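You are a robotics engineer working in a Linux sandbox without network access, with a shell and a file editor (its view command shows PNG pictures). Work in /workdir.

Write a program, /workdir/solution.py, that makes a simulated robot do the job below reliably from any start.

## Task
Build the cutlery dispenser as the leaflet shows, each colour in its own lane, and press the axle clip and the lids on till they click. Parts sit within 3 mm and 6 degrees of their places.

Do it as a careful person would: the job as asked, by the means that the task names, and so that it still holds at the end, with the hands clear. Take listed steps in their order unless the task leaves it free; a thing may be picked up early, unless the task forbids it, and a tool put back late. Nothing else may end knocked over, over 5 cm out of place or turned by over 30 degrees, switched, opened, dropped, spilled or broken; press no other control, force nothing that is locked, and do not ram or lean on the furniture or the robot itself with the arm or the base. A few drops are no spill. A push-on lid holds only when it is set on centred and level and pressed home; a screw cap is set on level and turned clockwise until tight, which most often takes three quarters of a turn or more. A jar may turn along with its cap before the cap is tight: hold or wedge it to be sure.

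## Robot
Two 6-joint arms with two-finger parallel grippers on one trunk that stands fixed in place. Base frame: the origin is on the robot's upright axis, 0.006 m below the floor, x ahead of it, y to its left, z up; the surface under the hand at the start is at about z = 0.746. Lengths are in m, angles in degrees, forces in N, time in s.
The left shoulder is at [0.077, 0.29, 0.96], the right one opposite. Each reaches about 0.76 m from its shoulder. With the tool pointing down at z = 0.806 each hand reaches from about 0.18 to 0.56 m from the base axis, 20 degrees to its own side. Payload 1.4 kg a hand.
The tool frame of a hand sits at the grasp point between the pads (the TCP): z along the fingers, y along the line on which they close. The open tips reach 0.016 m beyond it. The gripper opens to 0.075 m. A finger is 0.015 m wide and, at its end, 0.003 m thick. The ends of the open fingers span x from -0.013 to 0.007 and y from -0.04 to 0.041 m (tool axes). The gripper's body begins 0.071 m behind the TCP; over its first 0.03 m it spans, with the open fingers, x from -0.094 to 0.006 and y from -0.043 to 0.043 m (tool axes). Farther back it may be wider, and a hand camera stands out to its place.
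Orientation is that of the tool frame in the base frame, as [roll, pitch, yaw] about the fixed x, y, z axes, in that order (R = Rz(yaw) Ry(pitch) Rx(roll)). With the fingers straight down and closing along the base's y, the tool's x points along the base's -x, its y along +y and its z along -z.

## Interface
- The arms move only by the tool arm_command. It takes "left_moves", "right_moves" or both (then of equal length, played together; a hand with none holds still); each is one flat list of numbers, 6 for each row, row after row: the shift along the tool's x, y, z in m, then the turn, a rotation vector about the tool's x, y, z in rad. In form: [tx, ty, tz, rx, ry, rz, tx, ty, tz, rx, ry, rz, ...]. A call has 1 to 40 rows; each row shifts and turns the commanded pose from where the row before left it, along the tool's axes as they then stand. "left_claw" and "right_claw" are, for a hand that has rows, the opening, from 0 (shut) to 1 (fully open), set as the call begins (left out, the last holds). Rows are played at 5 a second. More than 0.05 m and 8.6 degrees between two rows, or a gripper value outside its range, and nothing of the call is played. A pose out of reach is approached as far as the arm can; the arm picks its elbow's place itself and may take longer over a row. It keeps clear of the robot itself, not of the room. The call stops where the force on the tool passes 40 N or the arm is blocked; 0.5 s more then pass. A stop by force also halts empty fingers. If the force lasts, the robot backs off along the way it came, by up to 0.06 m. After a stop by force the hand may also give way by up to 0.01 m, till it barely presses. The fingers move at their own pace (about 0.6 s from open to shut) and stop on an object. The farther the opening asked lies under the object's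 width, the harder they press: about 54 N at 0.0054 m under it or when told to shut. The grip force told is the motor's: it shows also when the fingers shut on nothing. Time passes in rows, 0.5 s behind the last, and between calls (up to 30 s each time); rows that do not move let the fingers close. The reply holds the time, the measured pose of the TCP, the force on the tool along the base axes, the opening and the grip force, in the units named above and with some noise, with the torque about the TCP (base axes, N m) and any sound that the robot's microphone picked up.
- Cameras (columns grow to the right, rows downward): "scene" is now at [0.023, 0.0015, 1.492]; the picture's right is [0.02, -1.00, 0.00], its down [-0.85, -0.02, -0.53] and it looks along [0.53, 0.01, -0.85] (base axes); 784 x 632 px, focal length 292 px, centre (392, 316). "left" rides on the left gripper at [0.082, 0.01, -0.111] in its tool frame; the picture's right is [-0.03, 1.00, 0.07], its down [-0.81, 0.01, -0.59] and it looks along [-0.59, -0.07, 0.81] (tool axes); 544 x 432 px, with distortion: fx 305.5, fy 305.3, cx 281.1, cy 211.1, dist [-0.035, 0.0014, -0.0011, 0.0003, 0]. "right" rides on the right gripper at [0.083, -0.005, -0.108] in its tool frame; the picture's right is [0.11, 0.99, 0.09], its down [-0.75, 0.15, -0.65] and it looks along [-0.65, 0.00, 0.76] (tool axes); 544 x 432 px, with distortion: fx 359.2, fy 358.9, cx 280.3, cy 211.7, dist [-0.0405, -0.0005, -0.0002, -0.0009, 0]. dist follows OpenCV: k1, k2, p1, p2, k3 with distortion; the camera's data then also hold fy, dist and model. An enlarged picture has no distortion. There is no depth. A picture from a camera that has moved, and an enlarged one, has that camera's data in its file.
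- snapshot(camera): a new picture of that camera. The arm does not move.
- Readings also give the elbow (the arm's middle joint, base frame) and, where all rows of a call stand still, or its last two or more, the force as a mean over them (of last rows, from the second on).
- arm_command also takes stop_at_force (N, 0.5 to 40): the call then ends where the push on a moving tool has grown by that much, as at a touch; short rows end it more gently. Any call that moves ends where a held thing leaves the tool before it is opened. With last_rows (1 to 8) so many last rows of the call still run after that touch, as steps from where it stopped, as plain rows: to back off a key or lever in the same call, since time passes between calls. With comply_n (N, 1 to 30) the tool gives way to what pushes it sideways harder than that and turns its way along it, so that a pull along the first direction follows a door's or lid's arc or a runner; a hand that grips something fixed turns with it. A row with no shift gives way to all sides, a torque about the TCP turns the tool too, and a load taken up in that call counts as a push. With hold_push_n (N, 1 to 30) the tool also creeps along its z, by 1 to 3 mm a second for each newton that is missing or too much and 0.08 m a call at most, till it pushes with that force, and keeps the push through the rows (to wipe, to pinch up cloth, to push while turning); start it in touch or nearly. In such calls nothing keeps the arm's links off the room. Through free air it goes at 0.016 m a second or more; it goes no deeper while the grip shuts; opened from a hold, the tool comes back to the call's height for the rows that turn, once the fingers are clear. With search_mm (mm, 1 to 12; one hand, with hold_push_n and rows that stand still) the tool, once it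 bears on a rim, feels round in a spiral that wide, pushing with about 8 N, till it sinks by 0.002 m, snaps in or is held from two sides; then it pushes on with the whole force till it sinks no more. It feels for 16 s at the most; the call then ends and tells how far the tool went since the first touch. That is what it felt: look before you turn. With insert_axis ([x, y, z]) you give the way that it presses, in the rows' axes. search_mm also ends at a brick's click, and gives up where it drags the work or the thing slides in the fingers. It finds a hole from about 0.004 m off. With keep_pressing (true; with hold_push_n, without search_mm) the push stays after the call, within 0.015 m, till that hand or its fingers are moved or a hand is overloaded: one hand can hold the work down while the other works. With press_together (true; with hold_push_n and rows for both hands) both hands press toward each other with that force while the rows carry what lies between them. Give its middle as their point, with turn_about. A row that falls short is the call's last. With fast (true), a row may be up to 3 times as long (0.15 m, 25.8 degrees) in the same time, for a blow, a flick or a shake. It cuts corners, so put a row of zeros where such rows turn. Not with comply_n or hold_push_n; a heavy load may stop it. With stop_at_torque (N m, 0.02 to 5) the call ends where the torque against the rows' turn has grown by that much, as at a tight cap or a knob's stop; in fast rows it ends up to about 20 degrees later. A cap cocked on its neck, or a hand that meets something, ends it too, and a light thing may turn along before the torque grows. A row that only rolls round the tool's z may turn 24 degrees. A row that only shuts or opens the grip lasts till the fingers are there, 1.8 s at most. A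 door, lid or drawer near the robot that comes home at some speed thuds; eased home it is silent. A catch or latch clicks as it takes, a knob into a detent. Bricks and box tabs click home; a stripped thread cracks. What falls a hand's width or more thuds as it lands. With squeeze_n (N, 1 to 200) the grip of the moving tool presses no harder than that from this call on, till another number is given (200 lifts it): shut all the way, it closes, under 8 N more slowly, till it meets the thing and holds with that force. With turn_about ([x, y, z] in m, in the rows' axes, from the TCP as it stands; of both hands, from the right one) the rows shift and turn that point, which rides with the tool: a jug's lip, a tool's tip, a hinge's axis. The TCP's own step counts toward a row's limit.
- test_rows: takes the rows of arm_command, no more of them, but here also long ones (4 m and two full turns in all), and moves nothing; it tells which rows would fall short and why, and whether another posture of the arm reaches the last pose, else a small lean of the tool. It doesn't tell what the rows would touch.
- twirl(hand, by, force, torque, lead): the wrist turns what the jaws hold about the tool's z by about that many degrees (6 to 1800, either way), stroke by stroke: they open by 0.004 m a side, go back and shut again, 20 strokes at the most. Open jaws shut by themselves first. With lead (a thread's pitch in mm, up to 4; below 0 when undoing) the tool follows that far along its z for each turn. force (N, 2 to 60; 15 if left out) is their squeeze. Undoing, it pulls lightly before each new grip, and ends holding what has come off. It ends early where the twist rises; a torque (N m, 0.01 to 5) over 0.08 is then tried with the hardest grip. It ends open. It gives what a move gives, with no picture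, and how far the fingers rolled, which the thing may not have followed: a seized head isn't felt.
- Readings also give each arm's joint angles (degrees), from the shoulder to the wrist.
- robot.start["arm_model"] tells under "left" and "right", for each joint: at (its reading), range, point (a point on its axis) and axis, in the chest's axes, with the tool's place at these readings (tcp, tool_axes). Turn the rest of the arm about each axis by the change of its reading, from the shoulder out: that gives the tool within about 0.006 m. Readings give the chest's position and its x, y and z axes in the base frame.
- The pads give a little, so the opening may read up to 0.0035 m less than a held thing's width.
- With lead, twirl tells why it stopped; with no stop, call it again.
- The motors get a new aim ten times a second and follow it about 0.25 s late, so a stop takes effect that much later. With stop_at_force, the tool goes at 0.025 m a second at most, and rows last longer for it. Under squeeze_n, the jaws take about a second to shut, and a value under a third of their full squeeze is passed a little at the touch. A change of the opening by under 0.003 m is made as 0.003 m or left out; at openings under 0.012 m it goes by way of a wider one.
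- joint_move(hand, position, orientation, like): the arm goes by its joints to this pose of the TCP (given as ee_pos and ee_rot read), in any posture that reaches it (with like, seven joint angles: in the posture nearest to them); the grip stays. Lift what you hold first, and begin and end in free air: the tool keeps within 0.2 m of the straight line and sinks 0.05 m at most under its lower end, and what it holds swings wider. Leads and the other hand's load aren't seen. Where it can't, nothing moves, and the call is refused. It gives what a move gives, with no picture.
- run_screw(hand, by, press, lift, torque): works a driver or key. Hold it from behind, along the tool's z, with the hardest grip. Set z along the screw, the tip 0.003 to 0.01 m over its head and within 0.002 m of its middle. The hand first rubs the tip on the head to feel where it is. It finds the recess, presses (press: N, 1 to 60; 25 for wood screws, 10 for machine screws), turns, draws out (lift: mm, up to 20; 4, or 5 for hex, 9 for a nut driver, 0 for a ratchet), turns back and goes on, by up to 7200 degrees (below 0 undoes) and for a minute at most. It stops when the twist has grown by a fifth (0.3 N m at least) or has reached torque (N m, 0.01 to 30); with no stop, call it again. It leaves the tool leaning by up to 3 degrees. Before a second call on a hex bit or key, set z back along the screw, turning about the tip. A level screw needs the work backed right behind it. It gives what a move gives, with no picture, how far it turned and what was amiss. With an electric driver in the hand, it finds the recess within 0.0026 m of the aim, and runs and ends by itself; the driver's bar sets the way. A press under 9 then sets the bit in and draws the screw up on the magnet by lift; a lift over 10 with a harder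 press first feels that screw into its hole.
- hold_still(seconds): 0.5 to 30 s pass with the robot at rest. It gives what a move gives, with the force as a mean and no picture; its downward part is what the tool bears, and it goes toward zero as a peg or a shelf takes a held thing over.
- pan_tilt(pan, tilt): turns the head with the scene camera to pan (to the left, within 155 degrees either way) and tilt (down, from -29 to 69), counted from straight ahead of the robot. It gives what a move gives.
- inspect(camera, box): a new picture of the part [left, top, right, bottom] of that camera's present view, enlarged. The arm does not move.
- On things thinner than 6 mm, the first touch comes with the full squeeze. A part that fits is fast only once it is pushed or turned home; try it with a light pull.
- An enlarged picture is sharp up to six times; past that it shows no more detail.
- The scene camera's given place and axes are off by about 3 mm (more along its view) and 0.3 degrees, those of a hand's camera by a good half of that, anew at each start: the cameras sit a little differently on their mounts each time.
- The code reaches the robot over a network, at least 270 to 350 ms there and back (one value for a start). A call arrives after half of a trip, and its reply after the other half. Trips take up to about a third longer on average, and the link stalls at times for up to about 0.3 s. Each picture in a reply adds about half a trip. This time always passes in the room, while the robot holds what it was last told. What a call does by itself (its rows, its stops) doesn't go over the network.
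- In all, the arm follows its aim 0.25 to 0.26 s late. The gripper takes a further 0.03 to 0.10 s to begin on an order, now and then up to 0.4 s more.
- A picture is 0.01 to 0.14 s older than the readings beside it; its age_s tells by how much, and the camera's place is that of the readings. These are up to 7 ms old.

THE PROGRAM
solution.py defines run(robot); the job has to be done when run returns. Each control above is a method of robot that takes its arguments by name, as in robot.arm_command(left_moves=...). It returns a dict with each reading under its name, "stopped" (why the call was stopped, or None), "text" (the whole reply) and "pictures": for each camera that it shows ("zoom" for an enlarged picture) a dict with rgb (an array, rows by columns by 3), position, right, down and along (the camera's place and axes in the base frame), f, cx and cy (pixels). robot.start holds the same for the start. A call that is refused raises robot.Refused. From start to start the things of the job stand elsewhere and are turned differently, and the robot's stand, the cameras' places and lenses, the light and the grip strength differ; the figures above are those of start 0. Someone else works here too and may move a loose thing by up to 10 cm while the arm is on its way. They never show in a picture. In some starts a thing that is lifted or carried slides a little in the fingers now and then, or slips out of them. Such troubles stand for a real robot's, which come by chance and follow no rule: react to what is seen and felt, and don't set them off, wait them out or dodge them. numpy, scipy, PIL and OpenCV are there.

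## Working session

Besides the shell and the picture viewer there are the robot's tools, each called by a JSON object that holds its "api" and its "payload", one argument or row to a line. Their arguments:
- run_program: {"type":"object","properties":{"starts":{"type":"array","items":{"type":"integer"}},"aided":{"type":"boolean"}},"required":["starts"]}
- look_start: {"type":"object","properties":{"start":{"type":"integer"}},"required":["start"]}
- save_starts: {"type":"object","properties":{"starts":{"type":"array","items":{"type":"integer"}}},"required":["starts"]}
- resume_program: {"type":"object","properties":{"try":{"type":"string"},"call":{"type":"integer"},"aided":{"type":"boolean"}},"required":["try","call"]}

Start 0 reads:
clock: 0.0
left_ee_pos: [0.3048, 0.13, 0.987]
left_ee_rot: [-179.5, -0.2, 179.3]
left_contact_force: [-0.5, -0.6, -0.3]
left_ft_torque: [0.0, 0.01, -0.03]
left_gripper_width: 0.075
left_gripper_force: 0.0
left_joint angles: [30.3, 13.8, 0.0, 87.4, 78.6, 89.4, 29.6]
left_elbow: [0.132, 0.258, 1.216]
right_ee_pos: [0.3117, -0.1117, 0.9865]
right_ee_rot: [179.4, -0.5, -179.3]
right_contact_force: [-0.1, -0.2, -0.7]
right_ft_torque: [0.01, 0.01, -0.02]
right_gripper_width: 0.075
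right_gripper_force: 0.1
right_joint angles: [32.2, 17.5, 0.0, 82.9, 79.7, 89.2, 31.5]
right_elbow: [0.1441, -0.247, 1.2119]
chest position: [0.0, 0.0002, 0.9598]
chest axes: [[1.0, 0.0, 0.0], [0.0, 1.0, 0.0], [0.0, 0.0, 1.0]]
head pan, tilt: [1.3, 57.9]
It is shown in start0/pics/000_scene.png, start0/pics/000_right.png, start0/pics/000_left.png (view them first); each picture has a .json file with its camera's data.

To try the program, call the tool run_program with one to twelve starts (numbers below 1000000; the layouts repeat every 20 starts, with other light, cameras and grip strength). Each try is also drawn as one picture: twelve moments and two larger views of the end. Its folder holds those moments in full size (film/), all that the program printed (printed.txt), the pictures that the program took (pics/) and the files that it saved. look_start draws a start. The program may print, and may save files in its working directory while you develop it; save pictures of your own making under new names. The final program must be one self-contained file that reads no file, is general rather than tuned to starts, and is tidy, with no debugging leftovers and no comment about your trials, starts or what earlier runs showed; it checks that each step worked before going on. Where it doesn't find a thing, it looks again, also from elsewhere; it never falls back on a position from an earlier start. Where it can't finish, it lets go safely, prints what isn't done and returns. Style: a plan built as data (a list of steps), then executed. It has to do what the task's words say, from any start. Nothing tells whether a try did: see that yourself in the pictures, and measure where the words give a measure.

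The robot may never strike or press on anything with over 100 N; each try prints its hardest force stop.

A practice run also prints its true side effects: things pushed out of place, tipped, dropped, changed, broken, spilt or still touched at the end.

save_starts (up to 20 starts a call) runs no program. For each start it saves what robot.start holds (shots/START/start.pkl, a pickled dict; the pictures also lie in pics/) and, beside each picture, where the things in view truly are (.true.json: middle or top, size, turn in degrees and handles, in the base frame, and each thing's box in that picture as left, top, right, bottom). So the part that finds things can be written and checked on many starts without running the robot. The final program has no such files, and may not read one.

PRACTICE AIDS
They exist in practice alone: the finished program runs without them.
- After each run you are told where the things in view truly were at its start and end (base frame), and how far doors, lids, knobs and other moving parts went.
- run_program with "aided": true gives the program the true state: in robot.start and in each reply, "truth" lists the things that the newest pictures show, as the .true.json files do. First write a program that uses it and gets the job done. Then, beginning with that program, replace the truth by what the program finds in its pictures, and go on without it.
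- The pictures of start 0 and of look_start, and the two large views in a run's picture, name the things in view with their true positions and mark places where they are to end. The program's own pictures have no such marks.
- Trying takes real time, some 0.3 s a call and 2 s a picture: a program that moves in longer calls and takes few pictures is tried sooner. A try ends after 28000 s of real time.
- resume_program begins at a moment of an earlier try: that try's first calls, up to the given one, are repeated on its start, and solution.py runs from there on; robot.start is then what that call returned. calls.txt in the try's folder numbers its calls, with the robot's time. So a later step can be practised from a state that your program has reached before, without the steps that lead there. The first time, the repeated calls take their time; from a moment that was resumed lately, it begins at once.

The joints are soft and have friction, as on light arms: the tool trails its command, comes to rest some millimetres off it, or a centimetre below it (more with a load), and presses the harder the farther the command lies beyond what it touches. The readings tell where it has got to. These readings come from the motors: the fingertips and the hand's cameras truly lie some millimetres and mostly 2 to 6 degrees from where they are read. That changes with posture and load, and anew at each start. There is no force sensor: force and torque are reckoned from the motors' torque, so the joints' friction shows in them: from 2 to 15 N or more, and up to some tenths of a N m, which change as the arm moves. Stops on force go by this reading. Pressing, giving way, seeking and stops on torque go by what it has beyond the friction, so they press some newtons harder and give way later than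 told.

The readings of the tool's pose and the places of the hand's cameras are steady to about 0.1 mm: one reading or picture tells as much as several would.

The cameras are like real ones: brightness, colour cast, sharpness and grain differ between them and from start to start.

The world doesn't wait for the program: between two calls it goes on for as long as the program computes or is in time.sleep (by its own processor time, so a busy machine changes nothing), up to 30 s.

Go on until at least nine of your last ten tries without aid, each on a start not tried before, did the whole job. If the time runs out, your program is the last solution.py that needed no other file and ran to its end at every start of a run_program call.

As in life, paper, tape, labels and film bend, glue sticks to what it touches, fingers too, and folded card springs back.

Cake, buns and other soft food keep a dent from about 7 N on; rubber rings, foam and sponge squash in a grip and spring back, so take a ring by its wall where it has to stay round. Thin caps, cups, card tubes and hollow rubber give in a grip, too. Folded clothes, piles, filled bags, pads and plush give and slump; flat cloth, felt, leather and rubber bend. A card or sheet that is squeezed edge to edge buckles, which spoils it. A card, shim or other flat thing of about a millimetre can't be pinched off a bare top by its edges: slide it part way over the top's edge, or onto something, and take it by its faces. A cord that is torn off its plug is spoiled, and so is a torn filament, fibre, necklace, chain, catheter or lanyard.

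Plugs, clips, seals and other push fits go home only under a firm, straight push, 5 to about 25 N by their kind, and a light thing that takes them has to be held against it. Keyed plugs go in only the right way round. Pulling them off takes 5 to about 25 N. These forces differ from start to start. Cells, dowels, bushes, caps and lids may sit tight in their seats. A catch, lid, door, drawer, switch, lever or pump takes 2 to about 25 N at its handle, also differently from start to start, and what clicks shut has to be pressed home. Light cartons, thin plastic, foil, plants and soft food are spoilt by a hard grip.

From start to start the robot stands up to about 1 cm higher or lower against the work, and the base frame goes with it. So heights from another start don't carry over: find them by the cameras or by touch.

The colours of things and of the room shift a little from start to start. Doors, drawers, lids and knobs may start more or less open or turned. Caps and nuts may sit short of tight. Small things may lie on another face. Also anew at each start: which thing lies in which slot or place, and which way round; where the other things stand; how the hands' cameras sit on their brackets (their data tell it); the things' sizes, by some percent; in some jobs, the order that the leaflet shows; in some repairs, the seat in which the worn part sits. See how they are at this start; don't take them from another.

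```bash
cd /workdir; ls -laR . | head -50; cat start0/pics/*.json; nproc; free -g; python3 -c "import cv2, scipy, numpy; print(cv2.__version__, scipy.__version__, numpy.__version__)"; pip list 2>/dev/null
```

```text
.:
total 16
drwxr-xr-x  4 agent agent 4096 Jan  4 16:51 .
drwxr-xr-x 22 root  root  4096 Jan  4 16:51 ..
drwxr-xr-x  2 agent agent 4096 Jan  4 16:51 pics
drwxr-xr-x  3 agent agent 4096 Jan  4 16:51 start0

./pics:
total 8
drwxr-xr-x 2 agent agent 4096 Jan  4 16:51 .
drwxr-xr-x 4 agent agent 4096 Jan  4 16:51 ..

./start0:
total 12
drwxr-xr-x 3 agent agent 4096 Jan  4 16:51 .
drwxr-xr-x 4 agent agent 4096 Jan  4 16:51 ..
drwxr-xr-x 2 agent agent 4096 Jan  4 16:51 pics

./start0/pics:
total 1220
drwxr-xr-x 2 agent agent   4096 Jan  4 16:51 .
drwxr-xr-x 3 agent agent   4096 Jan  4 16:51 ..
-rw-r--r-- 1 agent agent    277 Jan  1  1970 000_left.json
-rw-r--r-- 1 agent agent 295275 Jan  1  1970 000_left.png
-rw-r--r-- 1 agent agent    277 Jan  1  1970 000_right.json
-rw-r--r-- 1 agent agent 310685 Jan  1  1970 000_right.png
-rw-r--r-- 1 agent agent    195 Jan  1  1970 000_scene.json
-rw-r--r-- 1 agent agent 614843 Jan  1  1970 000_scene.png
{"position": [0.2227, 0.1413, 1.0984], "right": [0.0442, 0.9962, -0.0745], "down": [0.8113, 0.0077, 0.5845], "along": [0.5829, -0.0863, -0.8079], "f": 305.5, "cx": 281.1, "cy": 211.1, "fy": 305.3, "dist": [-0.035, 0.0014, -0.0011, 0.0003, 0], "model": "radial", "age_s": 0.039}{"position": [0.229, -0.1189, 1.0955], "right": [-0.1253, 0.9889, -0.081], "down": [0.7529, 0.1479, 0.6412], "along": [0.646, 0.0193, -0.763], "f": 359.2, "cx": 280.3, "cy": 211.7, "fy": 358.9, "dist": [-0.0405, -0.0005, -0.0002, -0.0009, 0], "model": "radial", "age_s": 0.021}{"position": [0.023, 0.0015, 1.492], "right": [0.0223, -0.9998, 0.0], "down": [-0.8468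, -0.0189, -0.5315], "along": [0.5314, 0.0118, -0.847], "f": 292.1, "cx": 392.0, "cy": 316.0, "age_s": 0.042}2
               total        used        free      shared  buff/cache   available
Mem:               3           0           3           0           0           3
Swap:              0           0           0
4.12.0 1.16.1 2.3.5
```

View /workdir/start0/pics/000_scene.png

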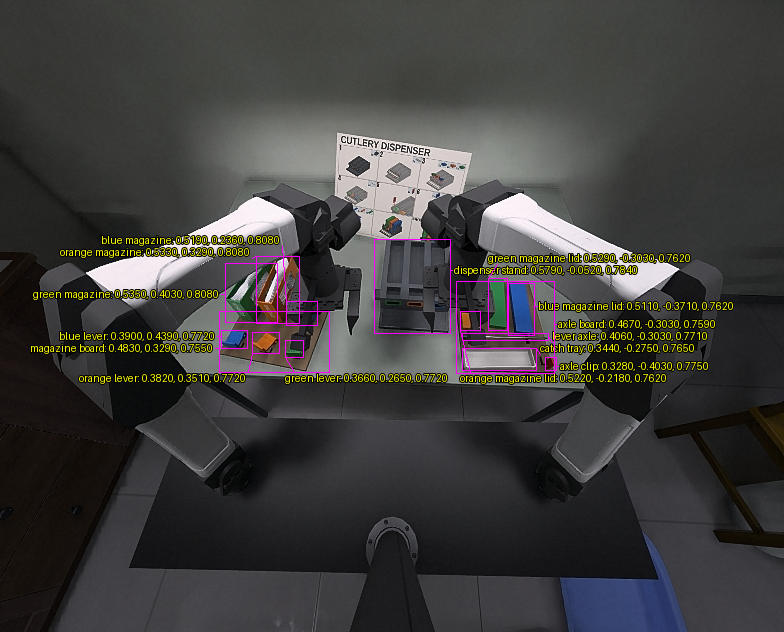

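View /workdir/start0/pics/000_right.png

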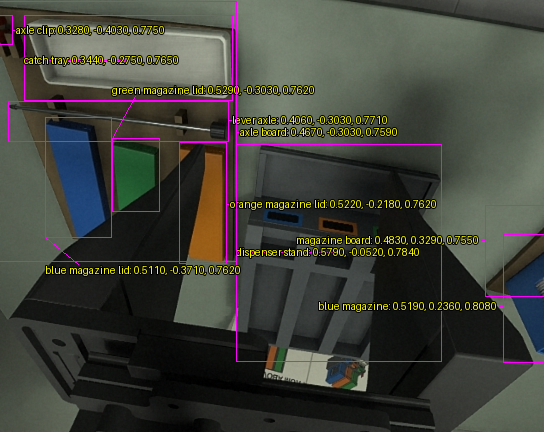

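View /workdir/start0/pics/000_left.png

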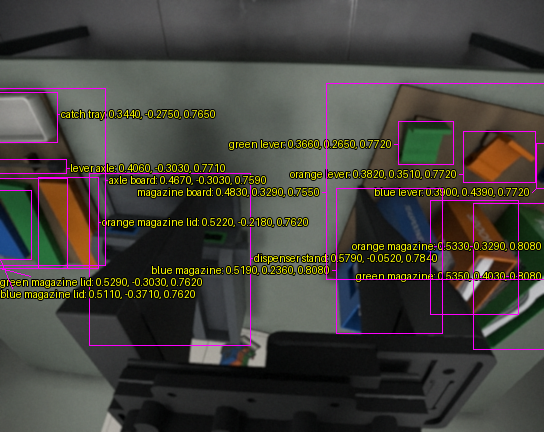

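{"api": "save_starts", "payload": {
  "starts": [0,1,2,3,4,5,6,7,8,9,10,11,12,13,14,15,16,17,18,19]
}}

```text
shots/0: start.pkl, pics/000_scene.true.json, pics/000_right.true.json, pics/000_left.true.json
shots/1: start.pkl, pics/000_scene.true.json, pics/000_right.true.json, pics/000_left.true.json
shots/2: start.pkl, pics/000_scene.true.json, pics/000_right.true.json, pics/000_left.true.json
shots/3: start.pkl, pics/000_scene.true.json, pics/000_right.true.json, pics/000_left.true.json
shots/4: start.pkl, pics/000_scene.true.json, pics/000_right.true.json, pics/000_left.true.json
shots/5: start.pkl, pics/000_scene.true.json, pics/000_right.true.json, pics/000_left.true.json
shots/6: start.pkl, pics/000_scene.true.json, pics/000_right.true.json, pics/000_left.true.json
shots/7: start.pkl, pics/000_scene.true.json, pics/000_right.true.json, pics/000_left.true.json
shots/8: start.pkl, pics/000_scene.true.json, pics/000_right.true.json, pics/000_left.true.json
shots/9: start.pkl, pics/000_scene.true.json, pics/000_right.true.json, pics/000_left.true.json
shots/10: start.pkl, pics/000_scene.true.json, pics/000_right.true.json, pics/000_left.true.json
shots/11: start.pkl, pics/000_scene.true.json, pics/000_right.true.json, pics/000_left.true.json
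shots/12: start.pkl, pics/000_scene.true.json, pics/000_right.true.json, pics/000_left.true.json
shots/13: start.pkl, pics/000_scene.true.json, pics/000_right.true.json, pics/000_left.true.json
shots/14: start.pkl, pics/000_scene.true.json, pics/000_right.true.json, pics/000_left.true.json
shots/15: start.pkl, pics/000_scene.true.json, pics/000_right.true.json, pics/000_left.true.json
shots/16: start.pkl, pics/000_scene.true.json, pics/000_right.true.json, pics/000_left.true.json
shots/17: start.pkl, pics/000_scene.true.json, pics/000_right.true.json, pics/000_left.true.json
shots/18: start.pkl, pics/000_scene.true.json, pics/000_right.true.json, pics/000_left.true.json
shots/19: start.pkl, pics/000_scene.true.json, pics/000_right.true.json, pics/000_left.true.json
```

```bash
cd /workdir; ls shots/0 shots/0/pics; cat shots/0/pics/000_scene.true.json; echo; python3 -c "
import pickle
s=pickle.load(open('shots/0/start.pkl','rb'))
for k,v in s.items():
    if k=='pictures':
        for c,p in v.items(): print(c,{a:(b if a!='rgb' else b.shape) for a,b in p.items()})
    else: print(k,v)
"
```

```text
shots/0:
pics
start.pkl

shots/0/pics:
000_left.json
000_left.png
000_left.true.json
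000_right.json
000_right.png
000_right.true.json
000_scene.json
000_scene.png
000_scene.true.json
{"time_s": 0.0, "things": [{"name": "dispenser stand", "centre": [0.579, -0.052, 0.784], "size": [0.219, 0.287, 0.076], "yaw": -93.0, "tilt": 0, "foot_top_z": [0.746, 0.822], "box": [374, 239, 450, 333]}, {"name": "catch tray", "centre": [0.344, -0.275, 0.765], "size": [0.182, 0.055, 0.021], "yaw": 91.0, "tilt": 0, "foot_top_z": [0.755, 0.776], "box": [462, 348, 536, 370]}, {"name": "green lever", "centre": [0.366, 0.265, 0.772], "size": [0.038, 0.05, 0.033], "yaw": -90.0, "tilt": 1, "foot_top_z": [0.755, 0.789], "box": [285, 340, 303, 357]}, {"name": "green magazine", "centre": [0.535, 0.403, 0.808], "size": [0.042, 0.168, 0.105], "yaw": 76.0, "tilt": 0, "foot_top_z": [0.755, 0.86], "box": [225, 263, 277, 322]}, {"name": "orange lever", "centre": [0.382, 0.351, 0.772], "size": [0.038, 0.05, 0.033], "yaw": -120.0, "tilt": 1, "foot_top_z": [0.755, 0.789], "box": [252, 332, 279, 353]}, {"name": "orange magazine", "centre": [0.533, 0.329, 0.808], "size": [0.042, 0.168, 0.105], "yaw": -97.0, "tilt": 0, "foot_top_z": [0.755, 0.86], "box": [256, 256, 299, 323]}, {"name": "blue lever", "centre": [0.39, 0.439, 0.772], "size": [0.038, 0.05, 0.033], "yaw": -97.0, "tilt": 2, "foot_top_z": [0.755, 0.789], "box": [221, 330, 247, 348]}, {"name": "blue magazine", "centre": [0.519, 0.236, 0.808], "size": [0.042, 0.168, 0.105], "yaw": 73.0, "tilt": 0, "foot_top_z": [0.755, 0.86], "box": [286, 301, 317, 325]}, {"name": "lever axle", "centre": [0.406, -0.303, 0.771], "size": [0.017, 0.017, 0.232], "yaw": 0.0, "tilt": 90, "foot_top_z": [0.761, 0.781], "box": [462, 333, 548, 340]}, {"name": "green magazine lid", "centre": [0.529, -0.303, 0.762], "size": [0.048, 0.174, 0.015], "yaw": -98.0, "tilt":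 0, "foot_top_z": [0.755, 0.77], "box": [488, 278, 507, 330]}, {"name": "orange magazine lid", "centre": [0.522, -0.218, 0.762], "size": [0.048, 0.174, 0.015], "yaw": -91.0, "tilt": 0, "foot_top_z": [0.755, 0.77], "box": [460, 311, 480, 330]}, {"name": "blue magazine lid", "centre": [0.511, -0.371, 0.762], "size": [0.048, 0.174, 0.015], "yaw": -95.0, "tilt": 0, "foot_top_z": [0.755, 0.77], "box": [508, 283, 534, 335]}, {"name": "axle clip", "centre": [0.328, -0.403, 0.775], "size": [0.006, 0.021, 0.04], "yaw": 96.0, "tilt": 0, "foot_top_z": [0.755, 0.795], "box": [545, 357, 556, 370]}, {"name": "axle board", "centre": [0.467, -0.303, 0.759], "size": [0.239, 0.306, 0.027], "yaw": -90.0, "tilt": 0, "foot_top_z": [0.746, 0.773], "box": [456, 281, 554, 373]}, {"name": "magazine board", "centre": [0.483, 0.329, 0.755], "size": [0.251, 0.313, 0.019], "yaw": -101.0, "tilt": 0, "foot_top_z": [0.746, 0.765], "box": [219, 311, 329, 372]}]}
stopped None
text clock: 0.0
left_ee_pos: [0.3048, 0.13, 0.987]
left_ee_rot: [-179.5, -0.2, 179.3]
left_contact_force: [-0.5, -0.6, -0.3]
left_ft_torque: [0.0, 0.01, -0.03]
left_gripper_width: 0.075
left_gripper_force: 0.0
left_joint angles: [30.3, 13.8, 0.0, 87.4, 78.6, 89.4, 29.6]
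left_elbow: [0.132, 0.258, 1.216]
right_ee_pos: [0.3117, -0.1117, 0.9865]
right_ee_rot: [179.4, -0.5, -179.3]
right_contact_force: [-0.1, -0.2, -0.7]
right_ft_torque: [0.01, 0.01, -0.02]
right_gripper_width: 0.075
right_gripper_force: 0.1
right_joint angles: [32.2, 17.5, 0.0, 82.9, 79.7, 89.2, 31.5]
right_elbow: [0.1441, -0.247, 1.2119]
chest position: [0.0, 0.0002, 0.9598]
chest axes: [[1.0, 0.0, 0.0], [0.0, 1.0, 0.0], [0.0, 0.0, 1.0]]
head pan, tilt: [1.3, 57.9]
clock 0.0
left_ee_pos [0.3048, 0.13, 0.987]
left_ee_rot [-179.5, -0.2, 179.3]
left_contact_force [-0.5, -0.6, -0.3]
left_ft_torque [0.0, 0.01, -0.03]
left_gripper_width 0.075
left_gripper_force 0.0
left_joint angles [30.3, 13.8, 0.0, 87.4, 78.6, 89.4, 29.6]
left_elbow [0.132, 0.258, 1.216]
right_ee_pos [0.3117, -0.1117, 0.9865]
right_ee_rot [179.4, -0.5, -179.3]
right_contact_force [-0.1, -0.2, -0.7]
right_ft_torque [0.01, 0.01, -0.02]
right_gripper_width 0.075
right_gripper_force 0.1
right_joint angles [32.2, 17.5, 0.0, 82.9, 79.7, 89.2, 31.5]
right_elbow [0.1441, -0.247, 1.2119]
chest position [0.0, 0.0002, 0.9598]
chest axes [[1.0, 0.0, 0.0], [0.0, 1.0, 0.0], [0.0, 0.0, 1.0]]
head pan, tilt [1.3, 57.9]
scene {'position': array([0.023 , 0.0015, 1.492 ]), 'right': array([ 0.0223, -0.9998,  0.    ]), 'down': array([-0.8468, -0.0189, -0.5315]), 'along': array([ 0.5314,  0.0118, -0.847 ]), 'f': 292.1, 'cx': 392.0, 'cy': 316.0, 'age_s': 0.042, 'rgb': (632, 784, 3)}
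right {'position': array([ 0.229 , -0.1189,  1.0955]), 'right': array([-0.1253,  0.9889, -0.081 ]), 'down': array([0.7529, 0.1479, 0.6412]), 'along': array([ 0.646 ,  0.0193, -0.763 ]), 'f': 359.2, 'cx': 280.3, 'cy': 211.7, 'fy': 358.9, 'dist': array([-0.0405, -0.0005, -0.0002, -0.0009,  0.    ]), 'model': 'radial', 'age_s': 0.021, 'rgb': (432, 544, 3)}
left {'position': array([0.2227, 0.1413, 1.0984]), 'right': array([ 0.0442,  0.9962, -0.0745]), 'down': array([0.8113, 0.0077, 0.5845]), 'along': array([ 0.5829, -0.0863, -0.8079]), 'f': 305.5, 'cx': 281.1, 'cy': 211.1, 'fy': 305.3, 'dist': array([-0.035 ,  0.0014, -0.0011,  0.0003,  0.    ]), 'model': 'radial', 'age_s': 0.039, 'rgb': (432, 544, 3)}
arm_model {'left': {'at': [30.28, 13.85, 0.0, 87.45, 78.62, 89.44, 29.55], 'range': [[-148.0, 173.0], [-88.0, 118.0], [0.0, 0.0], [2.0, 175.0], [-88.0, 88.0], [2.0, 178.0], [-118.0, 118.0]], 'point': [[0.06, 0.3, -0.0409], [0.0773, 0.2899, 0.0], [0.0773, 0.2899, 0.0], [0.1318, 0.258, 0.2563], [0.3494, 0.131, 0.2672], [0.3836, 0.111, 0.1932], [0.3494, 0.1306, 0.1579]], 'axis': [[0.0, 0.0, -1.0], [0.5043, 0.8635, 0.0], [0.0, 0.0, 0.0], [0.5043, 0.8635, 0.0], [0.5043, 0.8635, 0.0], [0.8635, -0.5043, 0.0014], [0.0037, 0.0091, 1.0]], 'slides': [False, False, False, False, False, False, False], 'tcp': [0.3049, 0.13, 0.027], 'tool_axes': [[-0.9999, 0.0128, 0.0036], [0.0127, 0.9999, -0.0091], [-0.0037, -0.0091, -1.0]]}, 'right': {'at': [32.22, 17.52, 0.0, 82.89, 79.7, 89.25, 31.47], 'range': [[-148.0, 173.0], [-88.0, 118.0], [0.0, 0.0], [2.0, 175.0], [-88.0, 88.0], [2.0, 178.0], [-118.0, 118.0]], 'point': [[0.06, -0.3, -0.0409], [0.0769, -0.2893, 0.0], [0.0769, -0.2893, 0.0], [0.1442, -0.2469, 0.2517], [0.3572, -0.1127, 0.2665], [0.3905, -0.0917, 0.1924], [0.3568, -0.1124, 0.1572]], 'axis':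 [[0.0, 0.0, 1.0], [-0.5332, 0.846, 0.0], [0.0, 0.0, 0.0], [-0.5332, 0.846, 0.0], [-0.5332, 0.846, 0.0], [-0.846, -0.5332, 0.002], [-0.0087, 0.01, -0.9999]], 'slides': [False, False, False, False, False, False, False], 'tcp': [0.3116, -0.1117, 0.0266], 'tool_axes': [[-0.9999, -0.0131, 0.0086], [-0.013, 0.9999, 0.0102], [-0.0087, 0.01, -0.9999]]}}
```

```bash
cd /workdir; mkdir -p tmp; python3 -c "
import pickle,cv2,numpy as np
ims=[]
for i in range(20):
    s=pickle.load(open(f'shots/{i}/start.pkl','rb'))
    im=s['pictures']['scene']['rgb'][110:410,190:590].copy()
    cv2.putText(im,str(i),(5,20),0,0.7,(255,255,0),2)
    ims.append(im)
M=np.vstack([np.hstack(ims[r*4:r*4+4]) for r in range(5)])
cv2.imwrite('tmp/all.png',M[...,::-1])
"
```

```text
(no output)
```

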